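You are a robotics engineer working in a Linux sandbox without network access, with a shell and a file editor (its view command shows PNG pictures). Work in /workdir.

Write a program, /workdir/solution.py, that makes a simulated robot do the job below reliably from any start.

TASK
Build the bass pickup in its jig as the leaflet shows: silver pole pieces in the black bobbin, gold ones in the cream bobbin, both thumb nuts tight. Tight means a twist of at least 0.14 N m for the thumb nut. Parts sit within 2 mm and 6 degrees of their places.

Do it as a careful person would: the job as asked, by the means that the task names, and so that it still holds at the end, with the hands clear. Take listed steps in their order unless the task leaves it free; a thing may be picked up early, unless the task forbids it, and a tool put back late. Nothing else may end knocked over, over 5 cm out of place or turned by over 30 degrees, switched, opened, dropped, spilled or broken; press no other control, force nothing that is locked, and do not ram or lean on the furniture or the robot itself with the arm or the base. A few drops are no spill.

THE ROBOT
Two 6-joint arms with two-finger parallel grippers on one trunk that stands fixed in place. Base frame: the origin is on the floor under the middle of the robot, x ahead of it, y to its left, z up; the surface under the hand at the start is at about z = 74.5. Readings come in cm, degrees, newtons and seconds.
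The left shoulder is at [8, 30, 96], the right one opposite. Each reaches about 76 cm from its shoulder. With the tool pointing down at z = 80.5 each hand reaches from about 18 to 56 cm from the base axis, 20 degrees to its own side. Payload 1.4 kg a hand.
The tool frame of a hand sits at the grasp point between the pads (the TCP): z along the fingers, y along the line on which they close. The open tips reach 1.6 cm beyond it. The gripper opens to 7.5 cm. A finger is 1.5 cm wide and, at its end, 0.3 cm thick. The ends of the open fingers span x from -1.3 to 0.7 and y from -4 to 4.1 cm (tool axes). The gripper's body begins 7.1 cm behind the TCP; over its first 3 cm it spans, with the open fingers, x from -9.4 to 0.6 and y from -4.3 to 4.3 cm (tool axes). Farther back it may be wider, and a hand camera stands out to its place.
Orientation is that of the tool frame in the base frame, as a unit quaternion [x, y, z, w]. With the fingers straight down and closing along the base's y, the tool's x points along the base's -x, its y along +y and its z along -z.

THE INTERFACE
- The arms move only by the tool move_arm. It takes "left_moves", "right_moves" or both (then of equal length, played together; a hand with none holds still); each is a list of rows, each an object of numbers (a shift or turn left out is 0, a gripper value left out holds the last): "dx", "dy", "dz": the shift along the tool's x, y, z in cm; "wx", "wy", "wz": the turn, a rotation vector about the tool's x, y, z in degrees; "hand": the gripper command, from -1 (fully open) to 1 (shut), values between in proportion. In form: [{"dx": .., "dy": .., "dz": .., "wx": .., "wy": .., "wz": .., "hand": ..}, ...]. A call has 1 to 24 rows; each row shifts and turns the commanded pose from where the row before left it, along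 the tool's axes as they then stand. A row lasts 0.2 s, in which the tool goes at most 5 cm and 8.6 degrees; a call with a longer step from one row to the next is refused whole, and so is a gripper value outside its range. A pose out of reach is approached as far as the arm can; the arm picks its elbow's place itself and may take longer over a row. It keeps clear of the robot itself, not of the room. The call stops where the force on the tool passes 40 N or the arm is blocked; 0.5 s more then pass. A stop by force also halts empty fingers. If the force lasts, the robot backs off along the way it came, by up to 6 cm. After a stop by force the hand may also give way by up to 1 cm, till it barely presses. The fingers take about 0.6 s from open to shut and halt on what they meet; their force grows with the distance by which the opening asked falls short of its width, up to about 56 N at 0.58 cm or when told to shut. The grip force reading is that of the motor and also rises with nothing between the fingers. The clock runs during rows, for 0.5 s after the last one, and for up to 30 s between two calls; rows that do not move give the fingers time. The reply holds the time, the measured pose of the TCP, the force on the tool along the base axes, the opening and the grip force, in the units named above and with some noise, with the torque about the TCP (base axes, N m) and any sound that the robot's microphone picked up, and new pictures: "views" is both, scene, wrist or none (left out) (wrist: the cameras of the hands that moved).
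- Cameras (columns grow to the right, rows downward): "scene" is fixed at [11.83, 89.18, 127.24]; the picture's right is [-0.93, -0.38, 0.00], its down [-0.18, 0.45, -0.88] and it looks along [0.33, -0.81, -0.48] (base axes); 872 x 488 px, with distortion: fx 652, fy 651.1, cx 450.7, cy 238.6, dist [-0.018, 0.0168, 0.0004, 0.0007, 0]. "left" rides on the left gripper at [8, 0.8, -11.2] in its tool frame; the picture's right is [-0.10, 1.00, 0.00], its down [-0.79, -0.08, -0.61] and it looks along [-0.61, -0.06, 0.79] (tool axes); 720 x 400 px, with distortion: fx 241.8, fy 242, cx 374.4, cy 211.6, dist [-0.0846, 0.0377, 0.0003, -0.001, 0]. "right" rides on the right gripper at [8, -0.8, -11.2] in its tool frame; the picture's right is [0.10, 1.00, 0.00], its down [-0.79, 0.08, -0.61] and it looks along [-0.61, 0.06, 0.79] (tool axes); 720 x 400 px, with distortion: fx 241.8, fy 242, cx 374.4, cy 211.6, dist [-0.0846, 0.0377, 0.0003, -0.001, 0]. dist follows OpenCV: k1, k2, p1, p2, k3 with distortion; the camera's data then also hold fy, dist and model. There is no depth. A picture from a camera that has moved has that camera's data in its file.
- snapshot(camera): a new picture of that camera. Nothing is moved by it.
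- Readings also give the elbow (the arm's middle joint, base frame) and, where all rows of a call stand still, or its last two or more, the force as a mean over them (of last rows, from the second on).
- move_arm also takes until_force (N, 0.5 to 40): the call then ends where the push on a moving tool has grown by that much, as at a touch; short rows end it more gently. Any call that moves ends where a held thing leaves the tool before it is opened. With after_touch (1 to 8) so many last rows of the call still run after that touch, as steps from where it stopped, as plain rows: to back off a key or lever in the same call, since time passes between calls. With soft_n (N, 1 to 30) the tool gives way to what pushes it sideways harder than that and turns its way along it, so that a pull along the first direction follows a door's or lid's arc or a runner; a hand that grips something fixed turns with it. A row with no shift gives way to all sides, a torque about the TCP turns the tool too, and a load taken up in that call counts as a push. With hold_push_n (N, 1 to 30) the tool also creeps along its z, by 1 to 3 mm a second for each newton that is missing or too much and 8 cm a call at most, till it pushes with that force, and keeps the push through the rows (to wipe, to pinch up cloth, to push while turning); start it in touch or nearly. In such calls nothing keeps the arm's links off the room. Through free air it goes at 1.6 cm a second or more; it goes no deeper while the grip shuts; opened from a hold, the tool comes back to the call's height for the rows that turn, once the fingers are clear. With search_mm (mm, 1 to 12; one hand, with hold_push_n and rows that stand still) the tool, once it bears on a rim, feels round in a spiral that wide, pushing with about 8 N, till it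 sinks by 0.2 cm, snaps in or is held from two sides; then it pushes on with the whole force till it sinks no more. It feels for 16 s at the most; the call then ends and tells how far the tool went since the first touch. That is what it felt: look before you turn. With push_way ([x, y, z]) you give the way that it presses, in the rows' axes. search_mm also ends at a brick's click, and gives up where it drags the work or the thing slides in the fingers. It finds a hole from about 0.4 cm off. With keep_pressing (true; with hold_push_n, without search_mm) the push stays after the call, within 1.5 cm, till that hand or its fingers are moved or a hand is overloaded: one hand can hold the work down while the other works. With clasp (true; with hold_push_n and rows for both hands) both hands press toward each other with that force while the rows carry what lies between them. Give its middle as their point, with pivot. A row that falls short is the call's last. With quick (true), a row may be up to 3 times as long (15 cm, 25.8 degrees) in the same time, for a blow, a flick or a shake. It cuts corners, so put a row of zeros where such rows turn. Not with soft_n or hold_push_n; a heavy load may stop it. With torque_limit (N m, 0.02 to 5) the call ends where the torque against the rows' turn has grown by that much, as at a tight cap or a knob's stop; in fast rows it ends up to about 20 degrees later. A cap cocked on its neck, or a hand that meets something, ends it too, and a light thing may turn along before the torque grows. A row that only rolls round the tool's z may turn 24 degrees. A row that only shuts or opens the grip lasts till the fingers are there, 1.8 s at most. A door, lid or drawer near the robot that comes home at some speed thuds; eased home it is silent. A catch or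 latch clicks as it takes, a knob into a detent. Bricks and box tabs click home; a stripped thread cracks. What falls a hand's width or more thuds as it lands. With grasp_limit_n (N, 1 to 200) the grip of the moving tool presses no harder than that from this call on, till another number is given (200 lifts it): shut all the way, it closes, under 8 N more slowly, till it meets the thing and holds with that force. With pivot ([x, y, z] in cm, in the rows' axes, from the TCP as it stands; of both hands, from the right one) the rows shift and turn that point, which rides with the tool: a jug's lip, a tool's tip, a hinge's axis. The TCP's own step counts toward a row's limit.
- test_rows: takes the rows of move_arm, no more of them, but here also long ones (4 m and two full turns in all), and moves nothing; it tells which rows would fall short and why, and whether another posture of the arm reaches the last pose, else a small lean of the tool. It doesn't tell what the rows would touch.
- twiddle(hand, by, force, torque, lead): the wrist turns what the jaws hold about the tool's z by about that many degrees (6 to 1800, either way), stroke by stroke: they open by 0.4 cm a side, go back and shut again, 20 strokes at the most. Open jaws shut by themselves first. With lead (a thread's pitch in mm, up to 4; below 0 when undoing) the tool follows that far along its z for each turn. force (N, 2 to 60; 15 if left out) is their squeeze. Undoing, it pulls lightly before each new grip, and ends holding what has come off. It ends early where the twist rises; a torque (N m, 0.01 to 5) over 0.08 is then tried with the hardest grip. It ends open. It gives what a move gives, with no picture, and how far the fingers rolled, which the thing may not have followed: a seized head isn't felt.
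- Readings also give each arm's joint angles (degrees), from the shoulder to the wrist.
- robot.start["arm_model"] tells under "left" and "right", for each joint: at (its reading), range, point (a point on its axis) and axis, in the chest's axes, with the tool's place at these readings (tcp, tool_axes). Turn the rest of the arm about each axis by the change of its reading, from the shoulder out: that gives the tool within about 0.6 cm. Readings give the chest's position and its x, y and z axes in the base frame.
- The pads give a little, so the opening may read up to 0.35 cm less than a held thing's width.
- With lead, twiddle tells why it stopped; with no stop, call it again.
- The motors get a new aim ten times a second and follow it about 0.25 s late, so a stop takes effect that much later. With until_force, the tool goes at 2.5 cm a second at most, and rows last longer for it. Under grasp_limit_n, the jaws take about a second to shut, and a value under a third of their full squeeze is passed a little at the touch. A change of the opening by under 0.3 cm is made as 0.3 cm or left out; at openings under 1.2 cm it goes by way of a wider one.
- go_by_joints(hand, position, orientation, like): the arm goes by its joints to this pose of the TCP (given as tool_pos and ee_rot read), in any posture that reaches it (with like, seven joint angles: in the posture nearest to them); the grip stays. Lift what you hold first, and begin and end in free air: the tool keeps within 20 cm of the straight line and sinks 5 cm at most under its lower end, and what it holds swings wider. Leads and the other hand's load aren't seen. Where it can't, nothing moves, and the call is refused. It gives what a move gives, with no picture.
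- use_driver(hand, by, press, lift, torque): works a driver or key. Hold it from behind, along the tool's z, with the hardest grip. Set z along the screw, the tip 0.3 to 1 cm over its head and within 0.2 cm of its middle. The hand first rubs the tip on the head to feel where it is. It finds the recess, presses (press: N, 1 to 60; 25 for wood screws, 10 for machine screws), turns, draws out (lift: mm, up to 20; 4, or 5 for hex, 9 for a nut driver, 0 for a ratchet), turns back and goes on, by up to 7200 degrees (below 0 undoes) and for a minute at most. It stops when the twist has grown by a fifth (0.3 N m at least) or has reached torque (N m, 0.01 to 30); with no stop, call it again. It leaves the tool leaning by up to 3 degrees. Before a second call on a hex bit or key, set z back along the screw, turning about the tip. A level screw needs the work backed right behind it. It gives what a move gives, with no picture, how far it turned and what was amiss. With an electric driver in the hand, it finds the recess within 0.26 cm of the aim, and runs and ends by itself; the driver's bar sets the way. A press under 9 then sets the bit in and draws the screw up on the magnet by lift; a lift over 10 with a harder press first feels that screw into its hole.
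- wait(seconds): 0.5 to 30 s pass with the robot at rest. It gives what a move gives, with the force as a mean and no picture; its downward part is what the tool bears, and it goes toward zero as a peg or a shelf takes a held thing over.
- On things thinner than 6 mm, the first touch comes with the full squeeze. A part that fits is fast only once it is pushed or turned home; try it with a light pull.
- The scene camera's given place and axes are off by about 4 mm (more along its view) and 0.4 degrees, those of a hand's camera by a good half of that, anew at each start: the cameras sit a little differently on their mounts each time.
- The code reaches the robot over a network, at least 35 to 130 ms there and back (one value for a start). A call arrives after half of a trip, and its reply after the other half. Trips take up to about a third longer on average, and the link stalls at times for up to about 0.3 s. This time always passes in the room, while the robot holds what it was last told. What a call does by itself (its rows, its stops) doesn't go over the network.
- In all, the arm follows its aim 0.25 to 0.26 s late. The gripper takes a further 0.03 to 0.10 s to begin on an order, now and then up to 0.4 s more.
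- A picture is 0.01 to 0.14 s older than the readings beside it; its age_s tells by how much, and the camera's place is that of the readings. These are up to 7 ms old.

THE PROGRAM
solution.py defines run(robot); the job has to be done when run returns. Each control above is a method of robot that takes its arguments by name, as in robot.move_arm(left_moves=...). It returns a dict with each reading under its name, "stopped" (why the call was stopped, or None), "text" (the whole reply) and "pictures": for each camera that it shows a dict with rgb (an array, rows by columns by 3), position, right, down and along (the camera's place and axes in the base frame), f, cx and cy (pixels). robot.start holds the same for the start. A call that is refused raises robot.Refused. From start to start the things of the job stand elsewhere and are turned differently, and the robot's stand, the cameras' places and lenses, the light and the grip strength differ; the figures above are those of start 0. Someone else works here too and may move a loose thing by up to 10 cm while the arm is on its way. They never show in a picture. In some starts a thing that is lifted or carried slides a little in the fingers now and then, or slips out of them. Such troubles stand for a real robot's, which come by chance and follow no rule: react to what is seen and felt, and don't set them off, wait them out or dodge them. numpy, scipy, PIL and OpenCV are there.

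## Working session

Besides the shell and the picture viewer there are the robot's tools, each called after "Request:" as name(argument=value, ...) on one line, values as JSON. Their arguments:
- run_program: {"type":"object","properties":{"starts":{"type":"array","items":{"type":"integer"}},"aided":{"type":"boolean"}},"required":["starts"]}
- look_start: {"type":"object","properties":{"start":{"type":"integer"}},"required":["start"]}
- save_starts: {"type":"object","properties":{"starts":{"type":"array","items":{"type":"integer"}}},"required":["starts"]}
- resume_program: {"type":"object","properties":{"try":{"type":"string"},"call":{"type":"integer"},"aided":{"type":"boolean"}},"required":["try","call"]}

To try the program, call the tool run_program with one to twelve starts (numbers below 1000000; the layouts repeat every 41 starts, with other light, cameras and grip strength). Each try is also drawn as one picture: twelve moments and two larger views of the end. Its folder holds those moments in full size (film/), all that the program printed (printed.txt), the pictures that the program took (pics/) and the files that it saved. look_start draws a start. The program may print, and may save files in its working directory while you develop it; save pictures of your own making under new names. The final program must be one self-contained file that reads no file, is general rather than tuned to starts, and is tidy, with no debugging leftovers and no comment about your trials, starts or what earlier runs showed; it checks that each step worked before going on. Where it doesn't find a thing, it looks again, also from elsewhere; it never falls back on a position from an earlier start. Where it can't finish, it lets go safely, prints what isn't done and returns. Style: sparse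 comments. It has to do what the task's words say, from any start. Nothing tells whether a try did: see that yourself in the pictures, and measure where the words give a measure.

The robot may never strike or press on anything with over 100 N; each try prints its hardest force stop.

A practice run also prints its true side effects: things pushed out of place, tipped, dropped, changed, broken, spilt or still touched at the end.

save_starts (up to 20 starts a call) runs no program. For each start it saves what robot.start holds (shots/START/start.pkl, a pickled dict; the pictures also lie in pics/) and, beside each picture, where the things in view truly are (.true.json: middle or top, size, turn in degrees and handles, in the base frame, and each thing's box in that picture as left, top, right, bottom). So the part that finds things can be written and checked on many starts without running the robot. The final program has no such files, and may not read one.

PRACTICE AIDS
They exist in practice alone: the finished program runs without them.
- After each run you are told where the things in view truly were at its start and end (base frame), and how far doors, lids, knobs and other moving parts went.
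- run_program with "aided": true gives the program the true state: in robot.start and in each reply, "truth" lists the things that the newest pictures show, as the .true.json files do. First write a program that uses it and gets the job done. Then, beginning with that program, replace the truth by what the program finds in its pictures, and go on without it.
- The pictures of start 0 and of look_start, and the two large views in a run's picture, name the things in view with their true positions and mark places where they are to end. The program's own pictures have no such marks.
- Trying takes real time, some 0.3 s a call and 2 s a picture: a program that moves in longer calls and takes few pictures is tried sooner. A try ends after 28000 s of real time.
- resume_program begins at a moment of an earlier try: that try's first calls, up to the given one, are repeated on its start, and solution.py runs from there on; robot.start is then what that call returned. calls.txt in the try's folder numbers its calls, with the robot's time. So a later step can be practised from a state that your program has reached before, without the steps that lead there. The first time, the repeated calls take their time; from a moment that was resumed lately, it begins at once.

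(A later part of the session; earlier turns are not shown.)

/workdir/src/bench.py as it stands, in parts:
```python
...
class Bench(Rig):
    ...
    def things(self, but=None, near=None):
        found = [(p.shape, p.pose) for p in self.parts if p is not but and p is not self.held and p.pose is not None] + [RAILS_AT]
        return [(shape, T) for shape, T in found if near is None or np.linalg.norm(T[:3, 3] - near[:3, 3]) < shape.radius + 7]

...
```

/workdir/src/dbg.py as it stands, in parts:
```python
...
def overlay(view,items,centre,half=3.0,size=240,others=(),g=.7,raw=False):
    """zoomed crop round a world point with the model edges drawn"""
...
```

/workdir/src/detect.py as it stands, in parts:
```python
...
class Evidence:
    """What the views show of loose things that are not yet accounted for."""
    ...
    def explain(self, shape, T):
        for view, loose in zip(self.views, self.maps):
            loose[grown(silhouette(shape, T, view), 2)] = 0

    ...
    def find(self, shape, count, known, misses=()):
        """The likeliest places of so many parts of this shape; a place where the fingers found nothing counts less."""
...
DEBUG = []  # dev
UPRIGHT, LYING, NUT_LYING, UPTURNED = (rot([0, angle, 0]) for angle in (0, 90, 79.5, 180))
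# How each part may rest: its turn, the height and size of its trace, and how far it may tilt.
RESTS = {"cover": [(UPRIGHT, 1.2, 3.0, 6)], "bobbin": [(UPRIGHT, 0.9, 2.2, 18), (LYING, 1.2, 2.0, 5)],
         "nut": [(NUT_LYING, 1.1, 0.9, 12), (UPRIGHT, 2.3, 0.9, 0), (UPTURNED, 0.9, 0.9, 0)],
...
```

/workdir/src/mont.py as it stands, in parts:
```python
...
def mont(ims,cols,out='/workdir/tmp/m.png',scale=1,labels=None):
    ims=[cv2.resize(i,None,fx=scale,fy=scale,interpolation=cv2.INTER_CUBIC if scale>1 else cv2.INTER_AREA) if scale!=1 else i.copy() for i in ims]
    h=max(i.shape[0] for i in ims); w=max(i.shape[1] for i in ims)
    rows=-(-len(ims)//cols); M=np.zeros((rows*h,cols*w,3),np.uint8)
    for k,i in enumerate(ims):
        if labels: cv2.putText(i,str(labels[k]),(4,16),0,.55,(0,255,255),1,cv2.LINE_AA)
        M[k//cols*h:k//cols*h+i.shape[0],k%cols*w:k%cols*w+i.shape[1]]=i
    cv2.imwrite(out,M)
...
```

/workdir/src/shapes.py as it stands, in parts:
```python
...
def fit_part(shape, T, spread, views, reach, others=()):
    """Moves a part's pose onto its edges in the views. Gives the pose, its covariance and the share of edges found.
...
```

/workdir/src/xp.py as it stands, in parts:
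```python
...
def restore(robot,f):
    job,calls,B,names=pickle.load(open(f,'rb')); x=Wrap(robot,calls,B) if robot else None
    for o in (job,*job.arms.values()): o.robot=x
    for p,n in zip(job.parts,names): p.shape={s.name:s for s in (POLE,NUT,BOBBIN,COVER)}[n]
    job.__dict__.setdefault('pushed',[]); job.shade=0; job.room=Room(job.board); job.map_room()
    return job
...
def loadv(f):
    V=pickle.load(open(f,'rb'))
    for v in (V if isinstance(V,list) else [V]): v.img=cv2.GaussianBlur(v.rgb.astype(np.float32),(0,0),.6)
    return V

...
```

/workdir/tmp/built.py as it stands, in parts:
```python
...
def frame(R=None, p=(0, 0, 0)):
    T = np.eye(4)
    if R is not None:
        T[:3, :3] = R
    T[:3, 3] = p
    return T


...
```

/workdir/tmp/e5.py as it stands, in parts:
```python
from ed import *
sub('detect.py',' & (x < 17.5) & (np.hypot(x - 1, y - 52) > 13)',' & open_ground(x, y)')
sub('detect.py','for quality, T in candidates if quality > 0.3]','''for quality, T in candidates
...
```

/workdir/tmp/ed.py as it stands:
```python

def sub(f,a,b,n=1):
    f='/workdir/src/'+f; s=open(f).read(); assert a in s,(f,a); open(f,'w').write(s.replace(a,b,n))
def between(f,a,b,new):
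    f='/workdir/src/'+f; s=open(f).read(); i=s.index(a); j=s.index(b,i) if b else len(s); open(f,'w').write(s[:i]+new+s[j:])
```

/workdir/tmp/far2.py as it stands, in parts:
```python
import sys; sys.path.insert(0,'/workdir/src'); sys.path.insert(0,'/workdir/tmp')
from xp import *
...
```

```bash
cd /workdir; ./lg 060 "found bobbin|push|Trying|route|rough|!!|Error" 165 | cut -c1-165 | head -120
```

```text
== 060_start19
found bobbin [ 1.18 19.02  0.67] [ 0.07 -0.01  1.  ] -0.69 TRUE[ 0.02 -0.02 -0.07] t0 y-7 #49
found bobbin [14.35 15.65  0.27] [ 0.54 -0.02  0.84] 0.59 TRUE[-0.05 -0.05  0.03] t35 y0 #49
found bobbin [14.22 15.57  0.17] [ 1.   -0.02 -0.  ] 0.51 TRUE[0.08 0.03 0.13] t35 y0 #63
route bobbin [14.22 15.57  0.17] left cost inf direct inf start inf to [-12.66 -40.85   0.34] [-0.71  0.    0.71] G [ -36.  106. -106.] [4.21 0.95 0.  ]
Trying again: the bobbin is out of the hands' reach
found bobbin [14.26 15.66  0.34] [ 0.57 -0.01  0.82] 0.79 TRUE[ 0.04 -0.06 -0.04] t35 y0 #76
route bobbin [14.26 15.66  0.34] left cost inf direct inf start inf to [0.9  0.49 4.06] [ 0.17 -0.05  0.98] G [ 41.  41. -83.] [0.   0.95 3.81]
push bobbin [14.26 15.66  0.34] yaw -9 gain 23.6 left [14.78 36.15 -0.19] -0 [-0.6  -0.35 -0.72] [ 0.15 20.5 ] 1.0
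  push from [-0.   -0.53 -0.27  0.19 -0.13  0.34] [-16.5   73.09  44.88  19.98  10.9   42.1 ] TRUE[ 0.04 -0.06 -0.14] t34 y0 #86
  push to [ 0.22  0.25 -0.15  0.01 -0.23 -0.19] [ 4.57 67.44 58.32 12.11 -3.51 26.8 ] TRUE[  0.22 -17.25  -0.11] t0 y0 #89
found bobbin [15.03 18.89 -0.24] [ 0.05 -0.01  1.  ] 0.84 TRUE[-0.03  0.01 -0.06] t0 y0 #100
found bobbin [15.03 18.91 -0.24] [ 0.05 -0.    1.  ] 0.92 TRUE[-0.03 -0.01 -0.06] t0 y0 #105
route bobbin [15.03 18.91 -0.24] left cost inf direct inf start inf to [0.9  0.49 4.06] [ 0.17 -0.05  0.98] G [ 41.  41. -83.] [0.   0.95 3.81]
push bobbin [15.03 18.91 -0.24] yaw -0 gain 21.0 left [15.13 34.41 -0.3 ] -0 [-0.48 -0.57 -0.67] [ 0.06 15.5 ] 1.0
  push from [ 0.05 -0.16 -0.08  0.02 -0.02  0.16] [-14.4   68.02  60.73   5.52  11.    60.9 ] TRUE[-0.03 -0.01 -0.06] t0 y0 #112
  push to [ 0.06 -0.19 -0.5   0.07 -0.36  0.15] [ 1.95 64.27 68.94  0.13 -1.32 49.6 ] TRUE[-0.23 -0.81  0.  ] t0 y24 #114
found bobbin [14.9  33.67 -0.21] [0.05 0.02 1.  ] 0.81 TRUE[ 0.   -0.07 -0.09] t0 y24 #126
route bobbin [14.9  33.67 -0.21] left cost 8.6 direct 8.6 start 4.6 to [0.9  0.49 4.06] [ 0.17 -0.05  0.98] G [  0. -50.   0.] [-0.74  0.    1.78]
push bobbin [14.9  33.67 -0.21] yaw 25 gain 4.8 left [11.19 36.67 -0.29] 4 [-0.6  -0.35 -0.72] [-4.07  2.9 ] 1.0
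  push from [ 0.03  0.09  0.04 -0.    0.04  0.17] [-2.01 67.37 57.8  13.51 11.   42.4 ] TRUE[ 0.1  -0.07 -0.09] t0 y24 #133
  push to [-0.   -0.7   0.08  0.28 -0.07  0.28] [ 0.96 57.6  78.1   1.8   8.89 40.1 ] TRUE[ 0.01 -0.47 -0.01] t0 y29 #134
found bobbin [11.35 36.32 -0.28] [-0.11 -0.06  0.99] 0.79 TRUE[-0.15 -0.12 -0.02] t0 y29 #140
route bobbin [11.35 36.32 -0.28] left cost 4.5 direct inf start 1.6 to [-22.54  19.17  -0.25] [0. 0. 1.] G [  0. -35.   0.] [-0.53  0.    1.93]
!! stopped stopped in row 9 (left hand): the held thing left the tool; the commanded pose is now the measured one 154
Trying again: stopped in row 9 (left hand): the held thing left the tool; the commanded pose is now the measured one
== 060_start25
found bobbin [8.25 9.85 0.69] [ 0.01 -0.01  1.  ] 0.52 TRUE[-0.05 -0.05 -0.09] t0 y-43 #44
found bobbin [-13.01  35.07  -0.27] [-0.    0.01  1.  ] -0.67 TRUE[ 0.01 -0.07 -0.03] t0 y-52 #44
found bobbin [8.28 9.9  0.66] [ 0.01 -0.01  1.  ] 0.82 TRUE[-0.08 -0.1  -0.06] t0 y-43 #57
route bobbin [8.28 9.9  0.66] left cost inf direct inf start inf to [0.88 0.49 4.06] [ 0.17 -0.05  0.98] G [ 41.  41. -83.] [0.   0.95 3.81]
push bobbin [8.28 9.9  0.66] yaw -42 gain -3.6 left [8.58 8.16 0.63] -64 [-0.   -0.83 -0.56] [ 1.6  -2.62] 0.0
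  push from [ 0.11  0.22 -0.13 -0.13 -0.03 -0.02] [-13.4   68.73  71.86 -16.92  10.8   97.7 ] TRUE[-0.08 -0.1  -0.06] t0 y-43 #67
  push to [ 0.36 -0.09  0.08  0.02  0.21 -0.18] [-15.46  74.13  60.55 -11.07  12.88  98.79] TRUE[ 0.62  0.54 -0.03] t0 y-62 #68
found bobbin [9.18 8.71 0.66] [ 0.01 -0.02  1.  ] 0.53 TRUE[ 0.02 -0.01 -0.06] t0 y-62 #75
route bobbin [9.18 8.71 0.66] left cost inf direct inf start inf to [0.88 0.49 4.06] [ 0.17 -0.05  0.98] G [ 41.  41. -83.] [0.   0.95 3.81]
push bobbin [9.18 8.71 0.66] yaw -63 gain -6.8 left [10.8   7.97  0.63] -41 [-0.27 -0.74 -0.62] [ 2.12 -2.22] 0.0
  push from [-0.06  0.17 -0.02 -0.12 -0.09 -0.27] [-12.49  69.07  64.44  -6.67  -5.11  66.6 ] TRUE[ 0.02 -0.01 -0.06] t0 y-62 #82
  push to [ 0.19 -0.08  0.26  0.13  0.66 -0.1 ] [-13.88  76.27  48.93   1.33  -3.81  67.29] TRUE[-0.7  -0.37 -0.03] t0 y-50 #83
found bobbin [10.13  7.57  0.66] [ 0.02 -0.02  1.  ] 0.55 TRUE[-0.03  0.03 -0.06] t0 y-50 #90
route bobbin [10.13  7.57  0.66] left cost inf direct inf start inf to [0.88 0.49 4.06] [ 0.17 -0.05  0.98] G [ 41.  41. -83.] [0.   0.95 3.81]
push bobbin [10.13  7.57  0.66] yaw -50 gain -4.3 left [11.77  9.29  0.61] -58 [-0.24  0.65 -0.72] [1.71 2.55] 0.0
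  push from [-0.14 -0.01  0.26  0.08  0.17 -0.06] [-23.6  76.9  40.4  17.9  -9.4 -78.9] TRUE[-0.03  0.03 -0.06] t0 y-50 #100
  push to [-0.22 -0.16 -0.79 -0.08 -0.85  0.07] [-21.16  81.4   31.1   22.9  -11.69 -81.3 ] TRUE[-0.47 -0.59 -0.01] t0 y-50 #102
found bobbin [11.37  8.77  0.65] [ 0.02 -0.01  1.  ] 0.60 TRUE[-0.07 -0.07 -0.05] t0 y-50 #110
route bobbin [11.37  8.77  0.65] left cost inf direct inf start inf to [0.88 0.49 4.06] [ 0.17 -0.05  0.98] G [ 41.  41. -83.] [0.   0.95 3.81]
push bobbin [11.37  8.77  0.65] yaw -50 gain -3.1 left [13.01 10.47  0.61] -58 [-0.27  0.74 -0.62] [1.73 2.54] 0.0
  push from [ 0.13  0.18 -0.16 -0.    0.01 -0.15] [-18.34  75.24  49.86   6.36 -25.3  -91.01] TRUE[-0.07 -0.07 -0.05] t0 y-50 #118
  push to [-0.51 -0.46 -1.05 -0.09 -1.03  0.23] [-15.74  79.    41.68  10.78 -27.9  -93.  ] TRUE[-0.51 -0.77 -0.01] t0 y-50 #119
found bobbin [12.5   9.73  0.65] [ 0.02 -0.01  1.  ] 0.66 TRUE[-0.   -0.03 -0.05] t0 y-50 #126
route bobbin [12.5   9.73  0.65] left cost inf direct inf start inf to [0.88 0.49 4.06] [ 0.17 -0.05  0.98] G [ 41.  41. -83.] [0.   0.95 3.81]
push bobbin [12.5   9.73  0.65] yaw -50 gain -3.0 left [13.17  9.13  0.61] -26 [-0.14 -0.82 -0.56] [ 1.98 -2.38] 0.0
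  push from [-0.05 -0.03 -0.04  0.06 -0.08  0.25] [-12.5   73.57  59.02  -9.98  -5.21  76.9 ] TRUE[-0.   -0.03 -0.05] t0 y-50 #133
  push to [ 0.2   0.04 -0.12 -0.02 -0.04 -0.11] [-14.38  82.25  41.39  -1.02  -3.58  77.8 ] TRUE[-0.17  0.17 -0.01] t0 y-23 #134
found bobbin [13.05  9.28  0.66] [ 0.02 -0.    1.  ] 0.66 TRUE[-0.05  0.02 -0.06] t0 y-23 #142
route bobbin [13.05  9.28  0.66] left cost inf direct inf start inf to [0.88 0.49 4.06] [ 0.17 -0.05  0.98] G [ 41.  41. -83.] [0.   0.95 3.81]
push bobbin [13.05  9.28  0.66] yaw -24 gain -inf
Trying again: the bobbin is out of the hands' reach
found bobbin [13.04  9.31  0.67] [ 0.02 -0.    1.  ] 0.61 TRUE[-0.04 -0.01 -0.07] t0 y-23 #155
route bobbin [13.04  9.31  0.67] left cost inf direct inf start inf to [0.91 0.49 4.06] [ 0.17 -0.05  0.98] G [ 41.  41. -83.] [0.   0.95 3.81]
push bobbin [13.04  9.31  0.67] yaw -24 gain -inf
Trying again: the bobbin is out of the hands' reach
== 060_start27
found bobbin [11.19 -0.88  0.69] [0. 0. 1.] 0.54 TRUE[ 0.01 -0.02 -0.09] t0 y84 #45
found bobbin [-8.6  35.06  0.24] [0.05 0.11 0.99] -0.84 TRUE[ 0.   -0.06 -0.04] t6 y-4 #45
found bobbin [11.21 -0.89  0.64] [0.01 0.02 1.  ] 0.42 TRUE[-0.01 -0.01 -0.04] t0 y84 #59
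route bobbin [11.21 -0.89  0.64] left cost inf direct inf start inf to [0.88 0.5  4.06] [ 0.17 -0.05  0.98] G [ 41.  41. -83.] [0.   0.95 3.81]
push bobbin [11.21 -0.89  0.64] yaw 85 gain 12.5 left [ 7.72 -6.25  0.61] 33 [-0.   -0.69 -0.72] [-3.28 -7.37] 0.0
  push from [ 0.26  0.49 -0.15 -0.17  0.02 -0.25] [-20.23  76.28  46.19  16.6   -4.31  82.8 ] TRUE[-0.01 -0.01 -0.04] t0 y84 #69
  push to [ 0.09 -0.21  0.63  0.21  0.36 -0.02] [-28.11  75.84  46.91  15.33   1.89  88.99] TRUE[ 1.18 -0.75 -0.01] t0 y64 #70
found bobbin [ 8.84 -7.06  0.67] [-0.   -0.02  1.  ] 0.65 TRUE[-0.04 -0.04 -0.07] t0 y64 #77
route bobbin [ 8.84 -7.06  0.67] right cost 5.7 direct 5.7 start 4.7 to [0.88 0.5  4.06] [ 0.17 -0.05  0.98] G [  0. -45.   0.] [-0.67  0.    1.84]
push bobbin [ 8.84 -7.06  0.67] yaw 64 gain -0.2 left [  8.5  -10.16   0.64] -74 [-0.   -0.74 -0.67] [-1.49 -4.87] 0.0
== 060_start33
found bobbin [-12.82   7.62   0.61] [ 0.   -0.02  1.  ] -0.60 TRUE[ 0.02 -0.02 -0.01] t0 y-66 #41
found bobbin [14.7 13.3  0.3] [ 0.52 -0.05  0.85] 0.78 TRUE[0. 0. 0.] t37 y-6 #41
found bobbin [14.49 13.46  0.21] [ 1.   -0.09 -0.01] 0.54 TRUE[ 0.21 -0.16  0.09] t37 y-6 #57
route bobbin [14.49 13.46  0.21] left cost inf direct inf start inf to [-21.39  39.6    0.34] [-0.71  0.    0.71] G [ -36.  106. -106.] [4.21 0.95 0.  ]
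Trying again: the bobbin is out of the hands' reach
found bobbin [14.73 13.29 -0.23] [ 0.14 -0.03  0.99] 0.50 TRUE[-0.03  0.01  0.53] t37 y-6 #70
route bobbin [14.73 13.29 -0.23] left cost inf direct inf start inf to [0.9  0.53 4.06] [ 0.17 -0.05  0.98] G [ 41.  41. -83.] [0.   0.95 3.81]
push bobbin [14.73 13.29 -0.23] yaw -5 gain 5.4 left [16.12 29.22 -0.46] -5 [-0.28  0.78 -0.56] [ 1.3  15.95] 1.0
  push from [-0.24 -1.35 -0.09  0.36 -0.14  0.94] [-20.9   81.76  41.12   1.4    4.59 -66.1 ] TRUE[0.07 0.01 0.43] t28 y-3 #78
  push to [-0.04 -1.23 -0.55  0.25 -0.45  0.49] [ -5.03  74.73  57.37  -7.26  -8.9  -75.19] TRUE[ 0.68 -1.12  0.26] t0 y-9 #80
found bobbin [16.85 28.23 -0.23] [0.03 0.01 1.  ] 0.83 TRUE[-0.05 -0.03 -0.07] t0 y-9 #91
route bobbin [16.85 28.23 -0.23] left cost inf direct inf start inf to [0.9  0.53 4.06] [ 0.17 -0.05  0.98] G [ 41.  41. -83.] [0.   0.95 3.81]
push bobbin [16.85 28.23 -0.23] yaw -9 gain -1.1 left [17.34 34.17 -0.3 ] -3 [-0.    0.79 -0.62] [1.08 6.51] 0.0
  push from [ 0.25  0.13 -0.06 -0.07  0.05  0.02] [-10.96  80.63  45.33   4.02   5.51 -85.2 ] TRUE[-0.05 -0.03 -0.07] t0 y-9 #98
  push to [-0.17 -0.44 -0.24  0.04 -0.02  0.08] [ -4.34  81.71  43.68   3.78  -0.12 -89.2 ] TRUE[ 0.16 -0.17  0.  ] t0 y-5 #99
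Trying again: a bobbin is lost
== 060_start38
found bobbin [12.66  2.93  0.71] [ 0.02 -0.    1.  ] 0.53 TRUE[ 0.04 -0.03 -0.11] t0 y-7 #48
found bobbin [-13.76  13.21   0.59] [-0.2  -0.02  0.98] -0.81 TRUE[ 0.06 -0.01  0.01] t12 y-56 #48
found bobbin [12.7   2.92  0.66] [ 0.02 -0.    1.  ] 0.58 TRUE[ 0.   -0.02 -0.06] t0 y-7 #61
route bobbin [12.7   2.92  0.66] left cost inf direct inf start inf to [0.9  0.5  4.06] [ 0.17 -0.05  0.98] G [ 41.  41. -83.] [0.   0.95 3.81]
push bobbin [12.7   2.92  0.66] yaw -7 gain 9.1 left [12.19 -4.14  0.63] 15 [ 0.12 -0.68 -0.72] [-2.29 -7.76] 0.0
  push from [-0.05 -0.29 -0.17  0.08 -0.14  0.29] [-18.58  72.12  55.02  10.11  -3.19  96.  ] TRUE[ 0.   -0.02 -0.06] t0 y-7 #71
  push to [ 0.48  0.26  0.44  0.25  0.73 -0.3 ] [-26.44  75.02  49.82  12.92   2.79 101.7 ] TRUE[ 0.21  0.74 -0.03] t0 y5 #72
found bobbin [12.39 -3.32  0.66] [ 0.04 -0.    1.  ] 0.31 TRUE[ 0.01 -0.08 -0.06] t0 y5 #80
route bobbin [12.39 -3.32  0.66] left cost inf direct inf start inf to [0.9  0.5  4.06] [ 0.17 -0.05  0.98] G [ 41.  41. -83.] [0.   0.95 3.81]
push bobbin [12.39 -3.32  0.66] yaw 5 gain 10.9 right [ 13.   -12.06   0.6 ] 23 [-0.   -0.69 -0.72] [-0.7  -9.57] 0.0
  push from [-0.08  0.23 -0.06 -0.06 -0.03 -0.04] [ 31.45  78.02  41.3   20.49 -15.01  70.2 ] TRUE[ 0.01 -0.08 -0.06] t0 y5 #89
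  push to [-0.4   0.48 -0.07 -0.26  0.16 -0.23] [22.91 63.39 72.7   2.6  -9.5  76.8 ] TRUE[ 1.5   3.06 -0.2 ] t15 y21 #91
found bobbin [14.51 -8.92  0.45] [0.26 0.   0.97] 0.41 TRUE[-0.01 -0.08 -0.05] t15 y21 #103
route bobbin [14.51 -8.92  0.45] left cost inf direct inf start inf to [0.9  0.5  4.06] [ 0.17 -0.05  0.98] G [ 41.  41. -83.] [0.   0.95 3.81]
push bobbin [14.51 -8.92  0.45] yaw 21 gain 3.1 right [ 16.63 -10.28  -0.14] 10 [-0.25 -0.7  -0.67] [ 2.13 -1.31] 1.0
  push from [ 0.09 -0.41 -0.02  0.12  0.01  0.3 ] [16.03 63.31 71.57 -1.52 11.31 77.2 ] TRUE[-0.01 -0.08 -0.05] t15 y21 #111
  push to [ 0.14 -1.08  0.49  0.08  0.57  0.43] [14.31 68.03 63.47  1.45 12.7  78.69] TRUE[-0.63  0.88  0.34] t30 y14 #112
found bobbin [16.21 -9.26 -0.21] [0.04 0.01 1.  ] 0.32 TRUE[-0.01 -0.04 -0.09] t0 y12 #119
route bobbin [16.21 -9.26 -0.21] left cost inf direct inf start inf to [0.9  0.5  4.06] [ 0.17 -0.05  0.98] G [ 41.  41. -83.] [0.   0.95 3.81]
push bobbin [16.21 -9.26 -0.21] yaw 11 gain 23.6 right [ 15.03 -31.19  -0.28] -3 [-0.37 -0.64 -0.67] [ -1.43 -21.95] 1.0
  push from [ 0.05 -0.36 -0.01  0.15  0.06  0.36] [13.3  68.75 60.58  4.2  11.5  67.5 ] TRUE[-0.01 -0.04 -0.09] t0 y11 #126
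  push to [ 0.02 -0.59  0.32  0.31  0.06  0.48] [-10.35  64.17  68.8    6.3   28.32  85.7 ] TRUE[ 0.47  0.59 -0.02] t0 y7 #129
found bobbin [ 15.48 -30.55  -0.23] [0.04 0.   1.  ] 0.74 TRUE[-0.08 -0.05 -0.07] t0 y6 #141
route bobbin [ 15.48 -30.55  -0.23] right cost 3.7 direct 3.7 start 3.4 to [0.9  0.5  4.06] [ 0.17 -0.05  0.98] G [  0. -45.   0.] [-0.67  0.    1.84]
Trying again: the bobbin is not down in its place
route bobbin [1.24 0.   3.15] right cost 1.3 direct 1.3 start 1.0 to [0.9  0.48 4.06] [ 0.17 -0.05  0.98] G [  0. -45.   0.] [-0.67  0.    1.84]
== 060_start6
found bobbin [11.67  3.62  0.7 ] [0.04 0.01 1.  ] 0.64 TRUE[ 0.03 -0.02 -0.1 ] t0 y18 #43
found bobbin [-15.75   5.2    0.3 ] [-0.14  0.01  0.99] -0.73 TRUE[ 0.05  0.   -0.  ] t8 y85 #43
```

```bash
cd /workdir/tmp; cat > q.py <<'EOF'
import sys; sys.path.insert(0,'/workdir/src')
from xp import *
import glob,detect
def views(run,a,b): return [loadv(f)[0] for f in sorted(glob.glob(f'/workdir/runs/{run}/v*.view')) if a<=int(f[-9:-5])<=b]
ims=[]
for run,a,b,c,tilt,yaw in (('060_start19',60,63,(14.3,15.6,.3),35,0),('060_start33',54,57,(14.7,13.3,.3),37,-6),('060_start33',67,70,(14.7,13.3,.3),37,-6)):
    V=views(run,a,b); j=restore(None,f'/workdir/runs/{run}/s00.state'); known=[(s,T) for s,T in j.things() if np.linalg.norm(T[:3,3]-c)>3]
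    ev=Evidence(V,j.board); [ev.explain(*k) for k in known]; DEBUG.clear(); ev.find(BOBBIN,1,known)
    print(run,len(V),[(round(q,2),T[:3,3],T[:3,2]) for s,q,T,_,_ in DEBUG])
    T=frame(rot([0,0,yaw])@rot([0,tilt,0]),c); T,_,sh=fit_part(BOBBIN,T,np.diag([3,3,6,.25,.25,.05])**2,V,.3,known); print(' true share',sh,T[:3,3],T[:3,2], 'found',fit_part(BOBBIN,DEBUG[0][2],np.diag([3,3,6,.25,.25,.05])**2,V,.1,known)[2])
    for v in V: ims+=[overlay(v,[(BOBBIN,T)],c,6,330),overlay(v,[(BOBBIN,DEBUG[0][2])],c,6,330)]
mont(ims,4)
EOF
python q.py
```

```text
060_start19 1 [(np.float64(0.86), array([14.29, 15.69,  0.29]), array([ 0.58, -0.01,  0.81])), (np.float64(0.58), array([13.78, 14.9 ,  1.1 ]), array([-1.  ,  0.02, -0.01])), (np.float64(0.54), array([14.12, 15.3 ,  0.65]), array([-0.06,  0.02,  1.  ])), (np.float64(0.51), array([14.26, 15.52,  0.2 ]), array([-1.  ,  0.  ,  0.01]))]
 true share 0.7249211681072388 [14.29 15.68  0.3 ] [ 0.58 -0.01  0.82] found 0.7238959657249088
060_start33 2 [(np.float64(0.53), array([14.49, 13.46,  0.21]), array([ 1.  , -0.09, -0.01])), (np.float64(0.52), array([3.92, 2.4 , 2.95]), array([-0.02,  0.01,  1.  ])), (np.float64(0.5), array([14.31, 13.32,  0.39]), array([-0.7 ,  0.06,  0.72]))]
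 true share 0.6253068859144482 [14.66 13.33  0.32] [ 0.57 -0.06  0.82] found 0.3364398315626423
060_start33 2 [(np.float64(0.61), array([14.73, 13.29, -0.23]), array([ 0.14, -0.03,  0.99])), (np.float64(0.52), array([14.5 , 13.28,  0.2 ]), array([-0.99,  0.11,  0.  ])), (np.float64(0.5), array([3.9 , 2.16, 2.95]), array([-0.03,  0.02,  1.  ]))]
 true share 0.6236126801875833 [14.67 13.34  0.3 ] [ 0.57 -0.06  0.82] found 0.4160758406966777
```

View /workdir/tmp/m.png

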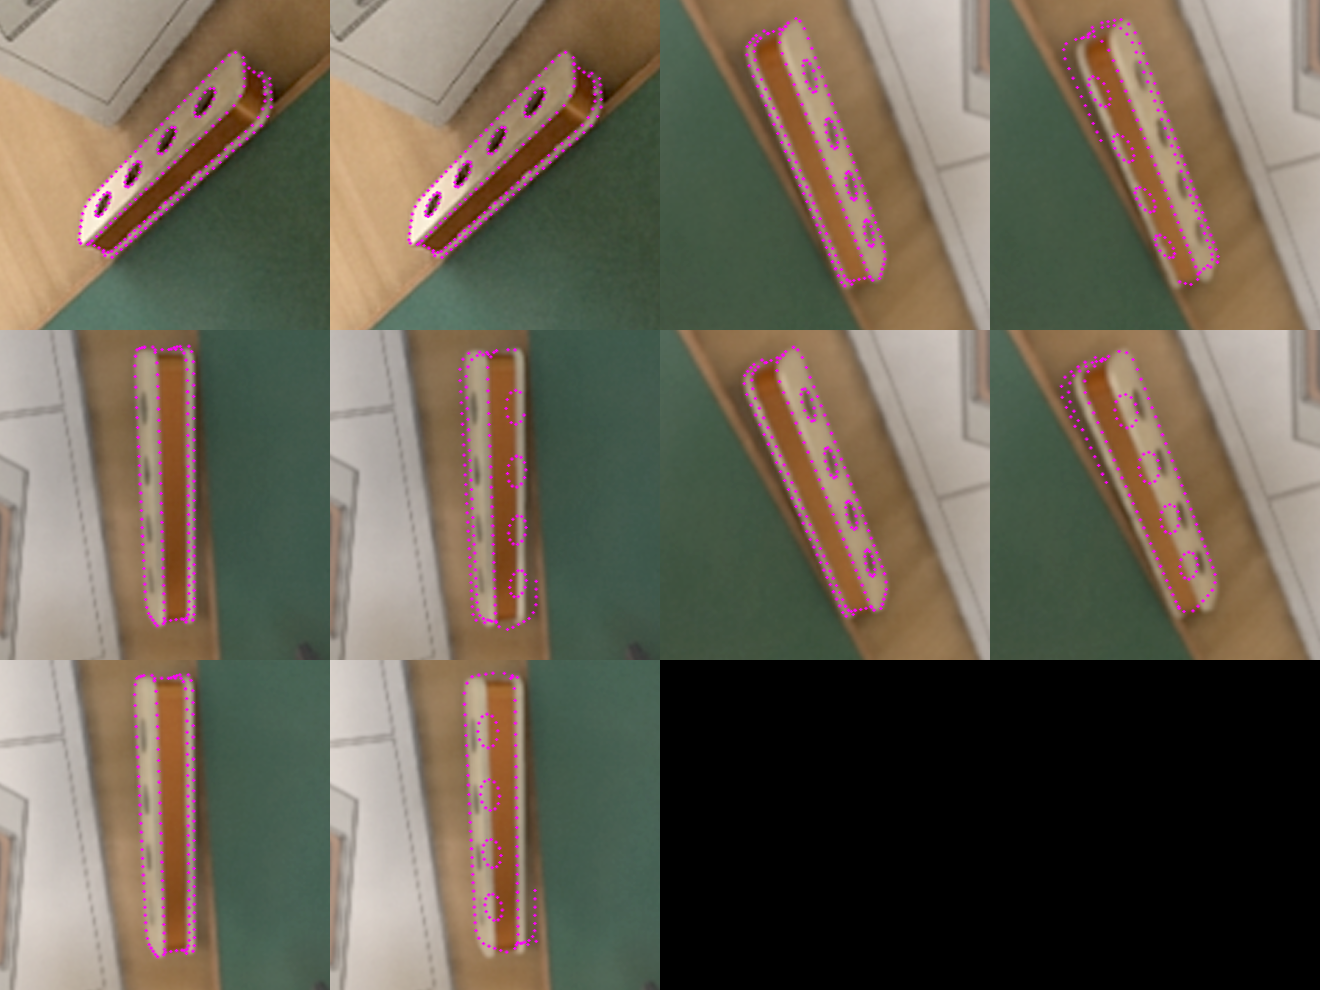

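```bash
cd /workdir/tmp; cat > e6.py <<'EOF'
from ed import *
sub('detect.py','UPRIGHT, LYING, NUT_LYING, UPTURNED = (rot([0, angle, 0]) for angle in (0, 90, 79.5, 180))','UPRIGHT, LEANING, LYING, NUT_LYING, UPTURNED = (rot([0, angle, 0]) for angle in (0, 32, 90, 79.5, 180))')
sub('detect.py','(UPRIGHT, 0.9, 2.2, 18), (LYING','(UPRIGHT, 0.9, 2.2, 18), (LEANING, 1.0, 2.2, 6), (LYING')
EOF
python e6.py; sed -i 's/for v in V: ims.*//; s/^mont.*//; s/,60,63,/,57,63,/' q.py; python q.py; cd ..; ./lg 060_start6 "found bobbin|push|Trying|rough|!!|Error" 150 | grep -v "push from" | head -40
```

```text
060_start19 3 [(np.float64(0.84), array([14.27, 15.66,  0.32]), array([ 0.57, -0.01,  0.82])), (np.float64(0.82), array([14.31, 15.68,  0.28]), array([ 0.56, -0.01,  0.83])), (np.float64(0.46), array([14.1 , 15.7 ,  0.18]), array([-1.  ,  0.02,  0.01]))]
 true share 0.6342800038052958 [14.29 15.67  0.3 ] [ 0.57 -0.01  0.82] found 0.6332242017125251
060_start33 2 [(np.float64(0.54), array([14.5 , 13.31,  0.21]), array([ 1. , -0.1, -0. ])), (np.float64(0.52), array([3.92, 2.4 , 2.95]), array([-0.02,  0.01,  1.  ])), (np.float64(0.5), array([14.31, 13.32,  0.39]), array([-0.7 ,  0.06,  0.72])), (np.float64(0.5), array([15.15, 13.32,  0.26]), array([-0.54,  0.05,  0.84])), (np.float64(0.3), array([3.5 , 2.15, 3.4 ]), array([ 1.  ,  0.03, -0.  ])), (np.float64(0.3), array([3.47, 2.94, 3.4 ]), array([-1.  , -0.03,  0.  ]))]
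 true share 0.6253068859144482 [14.66 13.33  0.32] [ 0.57 -0.06  0.82] found 0.3362101209664143
060_start33 2 [(np.float64(0.79), array([14.71, 13.34,  0.26]), array([ 0.56, -0.06,  0.83])), (np.float64(0.61), array([14.73, 13.29, -0.23]), array([ 0.14, -0.03,  0.99])), (np.float64(0.55), array([14.5 , 13.32,  0.21]), array([ 0.99, -0.1 , -0.  ])), (np.float64(0.5), array([3.9 , 2.16, 2.95]), array([-0.03,  0.02,  1.  ]))]
 true share 0.6236126801875833 [14.67 13.34  0.3 ] [ 0.57 -0.06  0.82] found 0.6221799622052833
== 060_start6
found bobbin [11.67  3.62  0.7 ] [0.04 0.01 1.  ] 0.64 TRUE[ 0.03 -0.02 -0.1 ] t0 y18 #43
found bobbin [-15.75   5.2    0.3 ] [-0.14  0.01  0.99] -0.73 TRUE[ 0.05  0.   -0.  ] t8 y85 #43
found bobbin [11.71  3.64  0.65] [0.03 0.01 1.  ] 0.63 TRUE[-0.01 -0.04 -0.05] t0 y18 #56
push bobbin [11.71  3.64  0.65] yaw 18 gain 8.4 left [ 7.36 25.18  0.6 ] 11 [-0.25  0.7  -0.67] [-4.02 21.63] 1.0
  push to [-0.08 -0.01  0.    0.01  0.02 -0.2 ] [ -5.66  52.92  93.6  -18.5   -1.89 -69.3 ] TRUE[  4.24 -21.08  -0.  ] t0 y16 #69
found bobbin [11.6   4.1   0.65] [0.04 0.01 1.  ] 0.69 TRUE[ 0.   -0.   -0.05] t0 y16 #80
found bobbin [11.6   4.13  0.66] [0.04 0.01 1.  ] 0.64 TRUE[-0.   -0.03 -0.06] t0 y16 #85
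push bobbin [11.6   4.13  0.66] yaw 16 gain 1.2 left [ 7.22 -8.44  0.6 ] -14 [-0.27 -0.74 -0.62] [ -4.9  -12.58] 1.0
  push to [ 0.1  -0.08  0.73  0.17  0.49 -0.07] [-34.14  76.48  45.6    5.41  19.19  88.  ] TRUE[ 4.48 11.54 -0.  ] t0 y16 #95
found bobbin [11.72  3.1   0.67] [0.05 0.01 1.  ] 0.67 TRUE[-0.02 -0.   -0.07] t0 y16 #108
found bobbin [11.72  3.11  0.65] [0.04 0.01 1.  ] 0.63 TRUE[-0.02 -0.01 -0.05] t0 y16 #114
push bobbin [11.72  3.11  0.65] yaw 16 gain -1.6 left [12.62  3.23  0.59] -9 [-0.39  0.68 -0.62] [2.98 0.84] 0.0
  push to [ 0.04  0.39 -0.53 -0.36 -0.51 -0.16] [-16.37  69.42  59.81   0.4  -28.99 -82.6 ] TRUE[ 0.08 -0.13  0.01] t0 y-1 #123
found bobbin [12.74  3.14  0.64] [ 0.03 -0.01  1.  ] 0.62 TRUE[-0.04 -0.04 -0.04] t0 y-1 #129
push bobbin [12.74  3.14  0.64] yaw -1 gain -1.9 left [12.45  0.78  0.58] 7 [-0.27  0.74 -0.62] [-0.89 -2.94] 0.0
  push to [ 0.13  0.01  0.55  0.16  0.65 -0.09] [-16.69  71.63  57.1   -0.3  -26.5  -90.6 ] TRUE[0.25 0.52 0.02] t0 y0 #138
found bobbin [12.68  1.33  0.65] [ 0.03 -0.    1.  ] 0.65 TRUE[ 0.02 -0.03 -0.05] t0 y0 #145
push bobbin [12.68  1.33  0.65] yaw 0 gain -1.7 left [12.09 -5.58  0.61] -8 [-0.28  0.78 -0.56] [ 0.05 -7.6 ] 0.0
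  push to [ 0.23 -0.16  0.81  0.33  0.83  0.  ] [-21.69  80.27  42.21   0.62 -24.7  -86.3 ] TRUE[ 0.01  0.78 -0.01] t0 y-8 #154
found bobbin [12.17 -4.78  0.63] [ 0.03 -0.    1.  ] 0.65 TRUE[-0.07 -0.02 -0.03] t0 y-8 #160
push bobbin [12.17 -4.78  0.63] yaw -8 gain -1.9 right [12.23 -2.41  0.59] -15 [-0.14  0.78 -0.62] [-0.45  3.04] 0.0
  push to [-0.13  0.28 -0.39  0.09 -0.27 -0.21] [ 15.27  72.48  58.78  -2.21   0.59 -79.8 ] TRUE[ 0.17 -0.39  0.01] t0 y-10 #171
found bobbin [12.38 -2.78  0.67] [ 0.03 -0.    1.  ] 0.60 TRUE[ 0.02 -0.02 -0.07] t0 y-10 #177
push bobbin [12.38 -2.78  0.67] yaw -10 gain -1.9 left [11.52 -6.14  0.62] -6 [ 0.13 -0.73 -0.67] [-1.3  -3.88] 0.0
  push to [ 0.2  -0.47  0.44  0.57  0.2  -0.1 ] [-21.08  83.82  32.67  10.26  -3.22  98.99] TRUE[ 0.38  0.24 -0.02] t0 y-9 #190
found bobbin [11.89 -5.9   0.64] [ 0.03 -0.01  1.  ] 0.66 TRUE[ 0.01 -0.   -0.04] t0 y-9 #200
push bobbin [11.89 -5.9   0.64] yaw -9 gain -1.7 right [ 10.67 -14.46   0.6 ] -81 [-0.27 -0.74 -0.62] [  1.12 -10.94] 1.0
  push to [-0.17  0.26  0.06 -0.16  0.31 -0.27] [16.68 71.86 57.49 -0.6   3.09 72.4 ] TRUE[ 1.23  7.96 -0.  ] t0 y-12 #217
found bobbin [11.86 -6.41  0.69] [ 0.04 -0.    1.  ] 0.52 TRUE[ 0.04 -0.09 -0.09] t0 y-12 #229
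found bobbin [11.86 -6.42  0.69] [0.04 0.   1.  ] 0.54 TRUE[ 0.04 -0.08 -0.09] t0 y-12 #234
push bobbin [11.86 -6.42  0.69] yaw -12 gain -1.7 right [12.77 -6.47  0.62] 13 [-0.27 -0.74 -0.62] [ 3.04 -0.62] 0.0
  push to [ 0.2   0.16  0.12 -0.1   0.15 -0.03] [14.12 71.5  58.01  3.71 25.01 90.9 ] TRUE[ 0.13 -0.03 -0.02] t0 y7 #242
found bobbin [12.94 -6.41  0.69] [0.04 0.01 1.  ] 0.53 TRUE[-0.04 -0.09 -0.09] t0 y7 #249
push bobbin [12.94 -6.41  0.69] yaw 7 gain -2.1 right [12.39 -4.1   0.63] -0 [-0.14  0.78 -0.62] [-1.22  2.82] 0.0
  push to [-0.2  -0.14 -0.67  0.34 -0.63 -0.01] [ 13.27  74.65  53.7    0.19   0.58 -79.5 ] TRUE[ 0.21 -0.8  -0.03] t0 y6 #259
found bobbin [12.63 -4.78  0.67] [0.04 0.01 1.  ] 0.59 TRUE[-0.03 -0.02 -0.07] t0 y6 #265
Trying again: the bobbin cannot be taken the right way
push bobbin [12.63 -4.78  0.67] yaw 6 gain -3.1 right [13.49 -4.11  0.61] 30 [-0.27 -0.74 -0.62] [3.   0.76] 0.0
  push to [-0.03  0.04  0.07 -0.18  0.04 -0.26] [15.87 79.71 41.49 11.58 23.89 90.1 ] TRUE[ 0.21 -0.59 -0.01] t17 y28 #281
```

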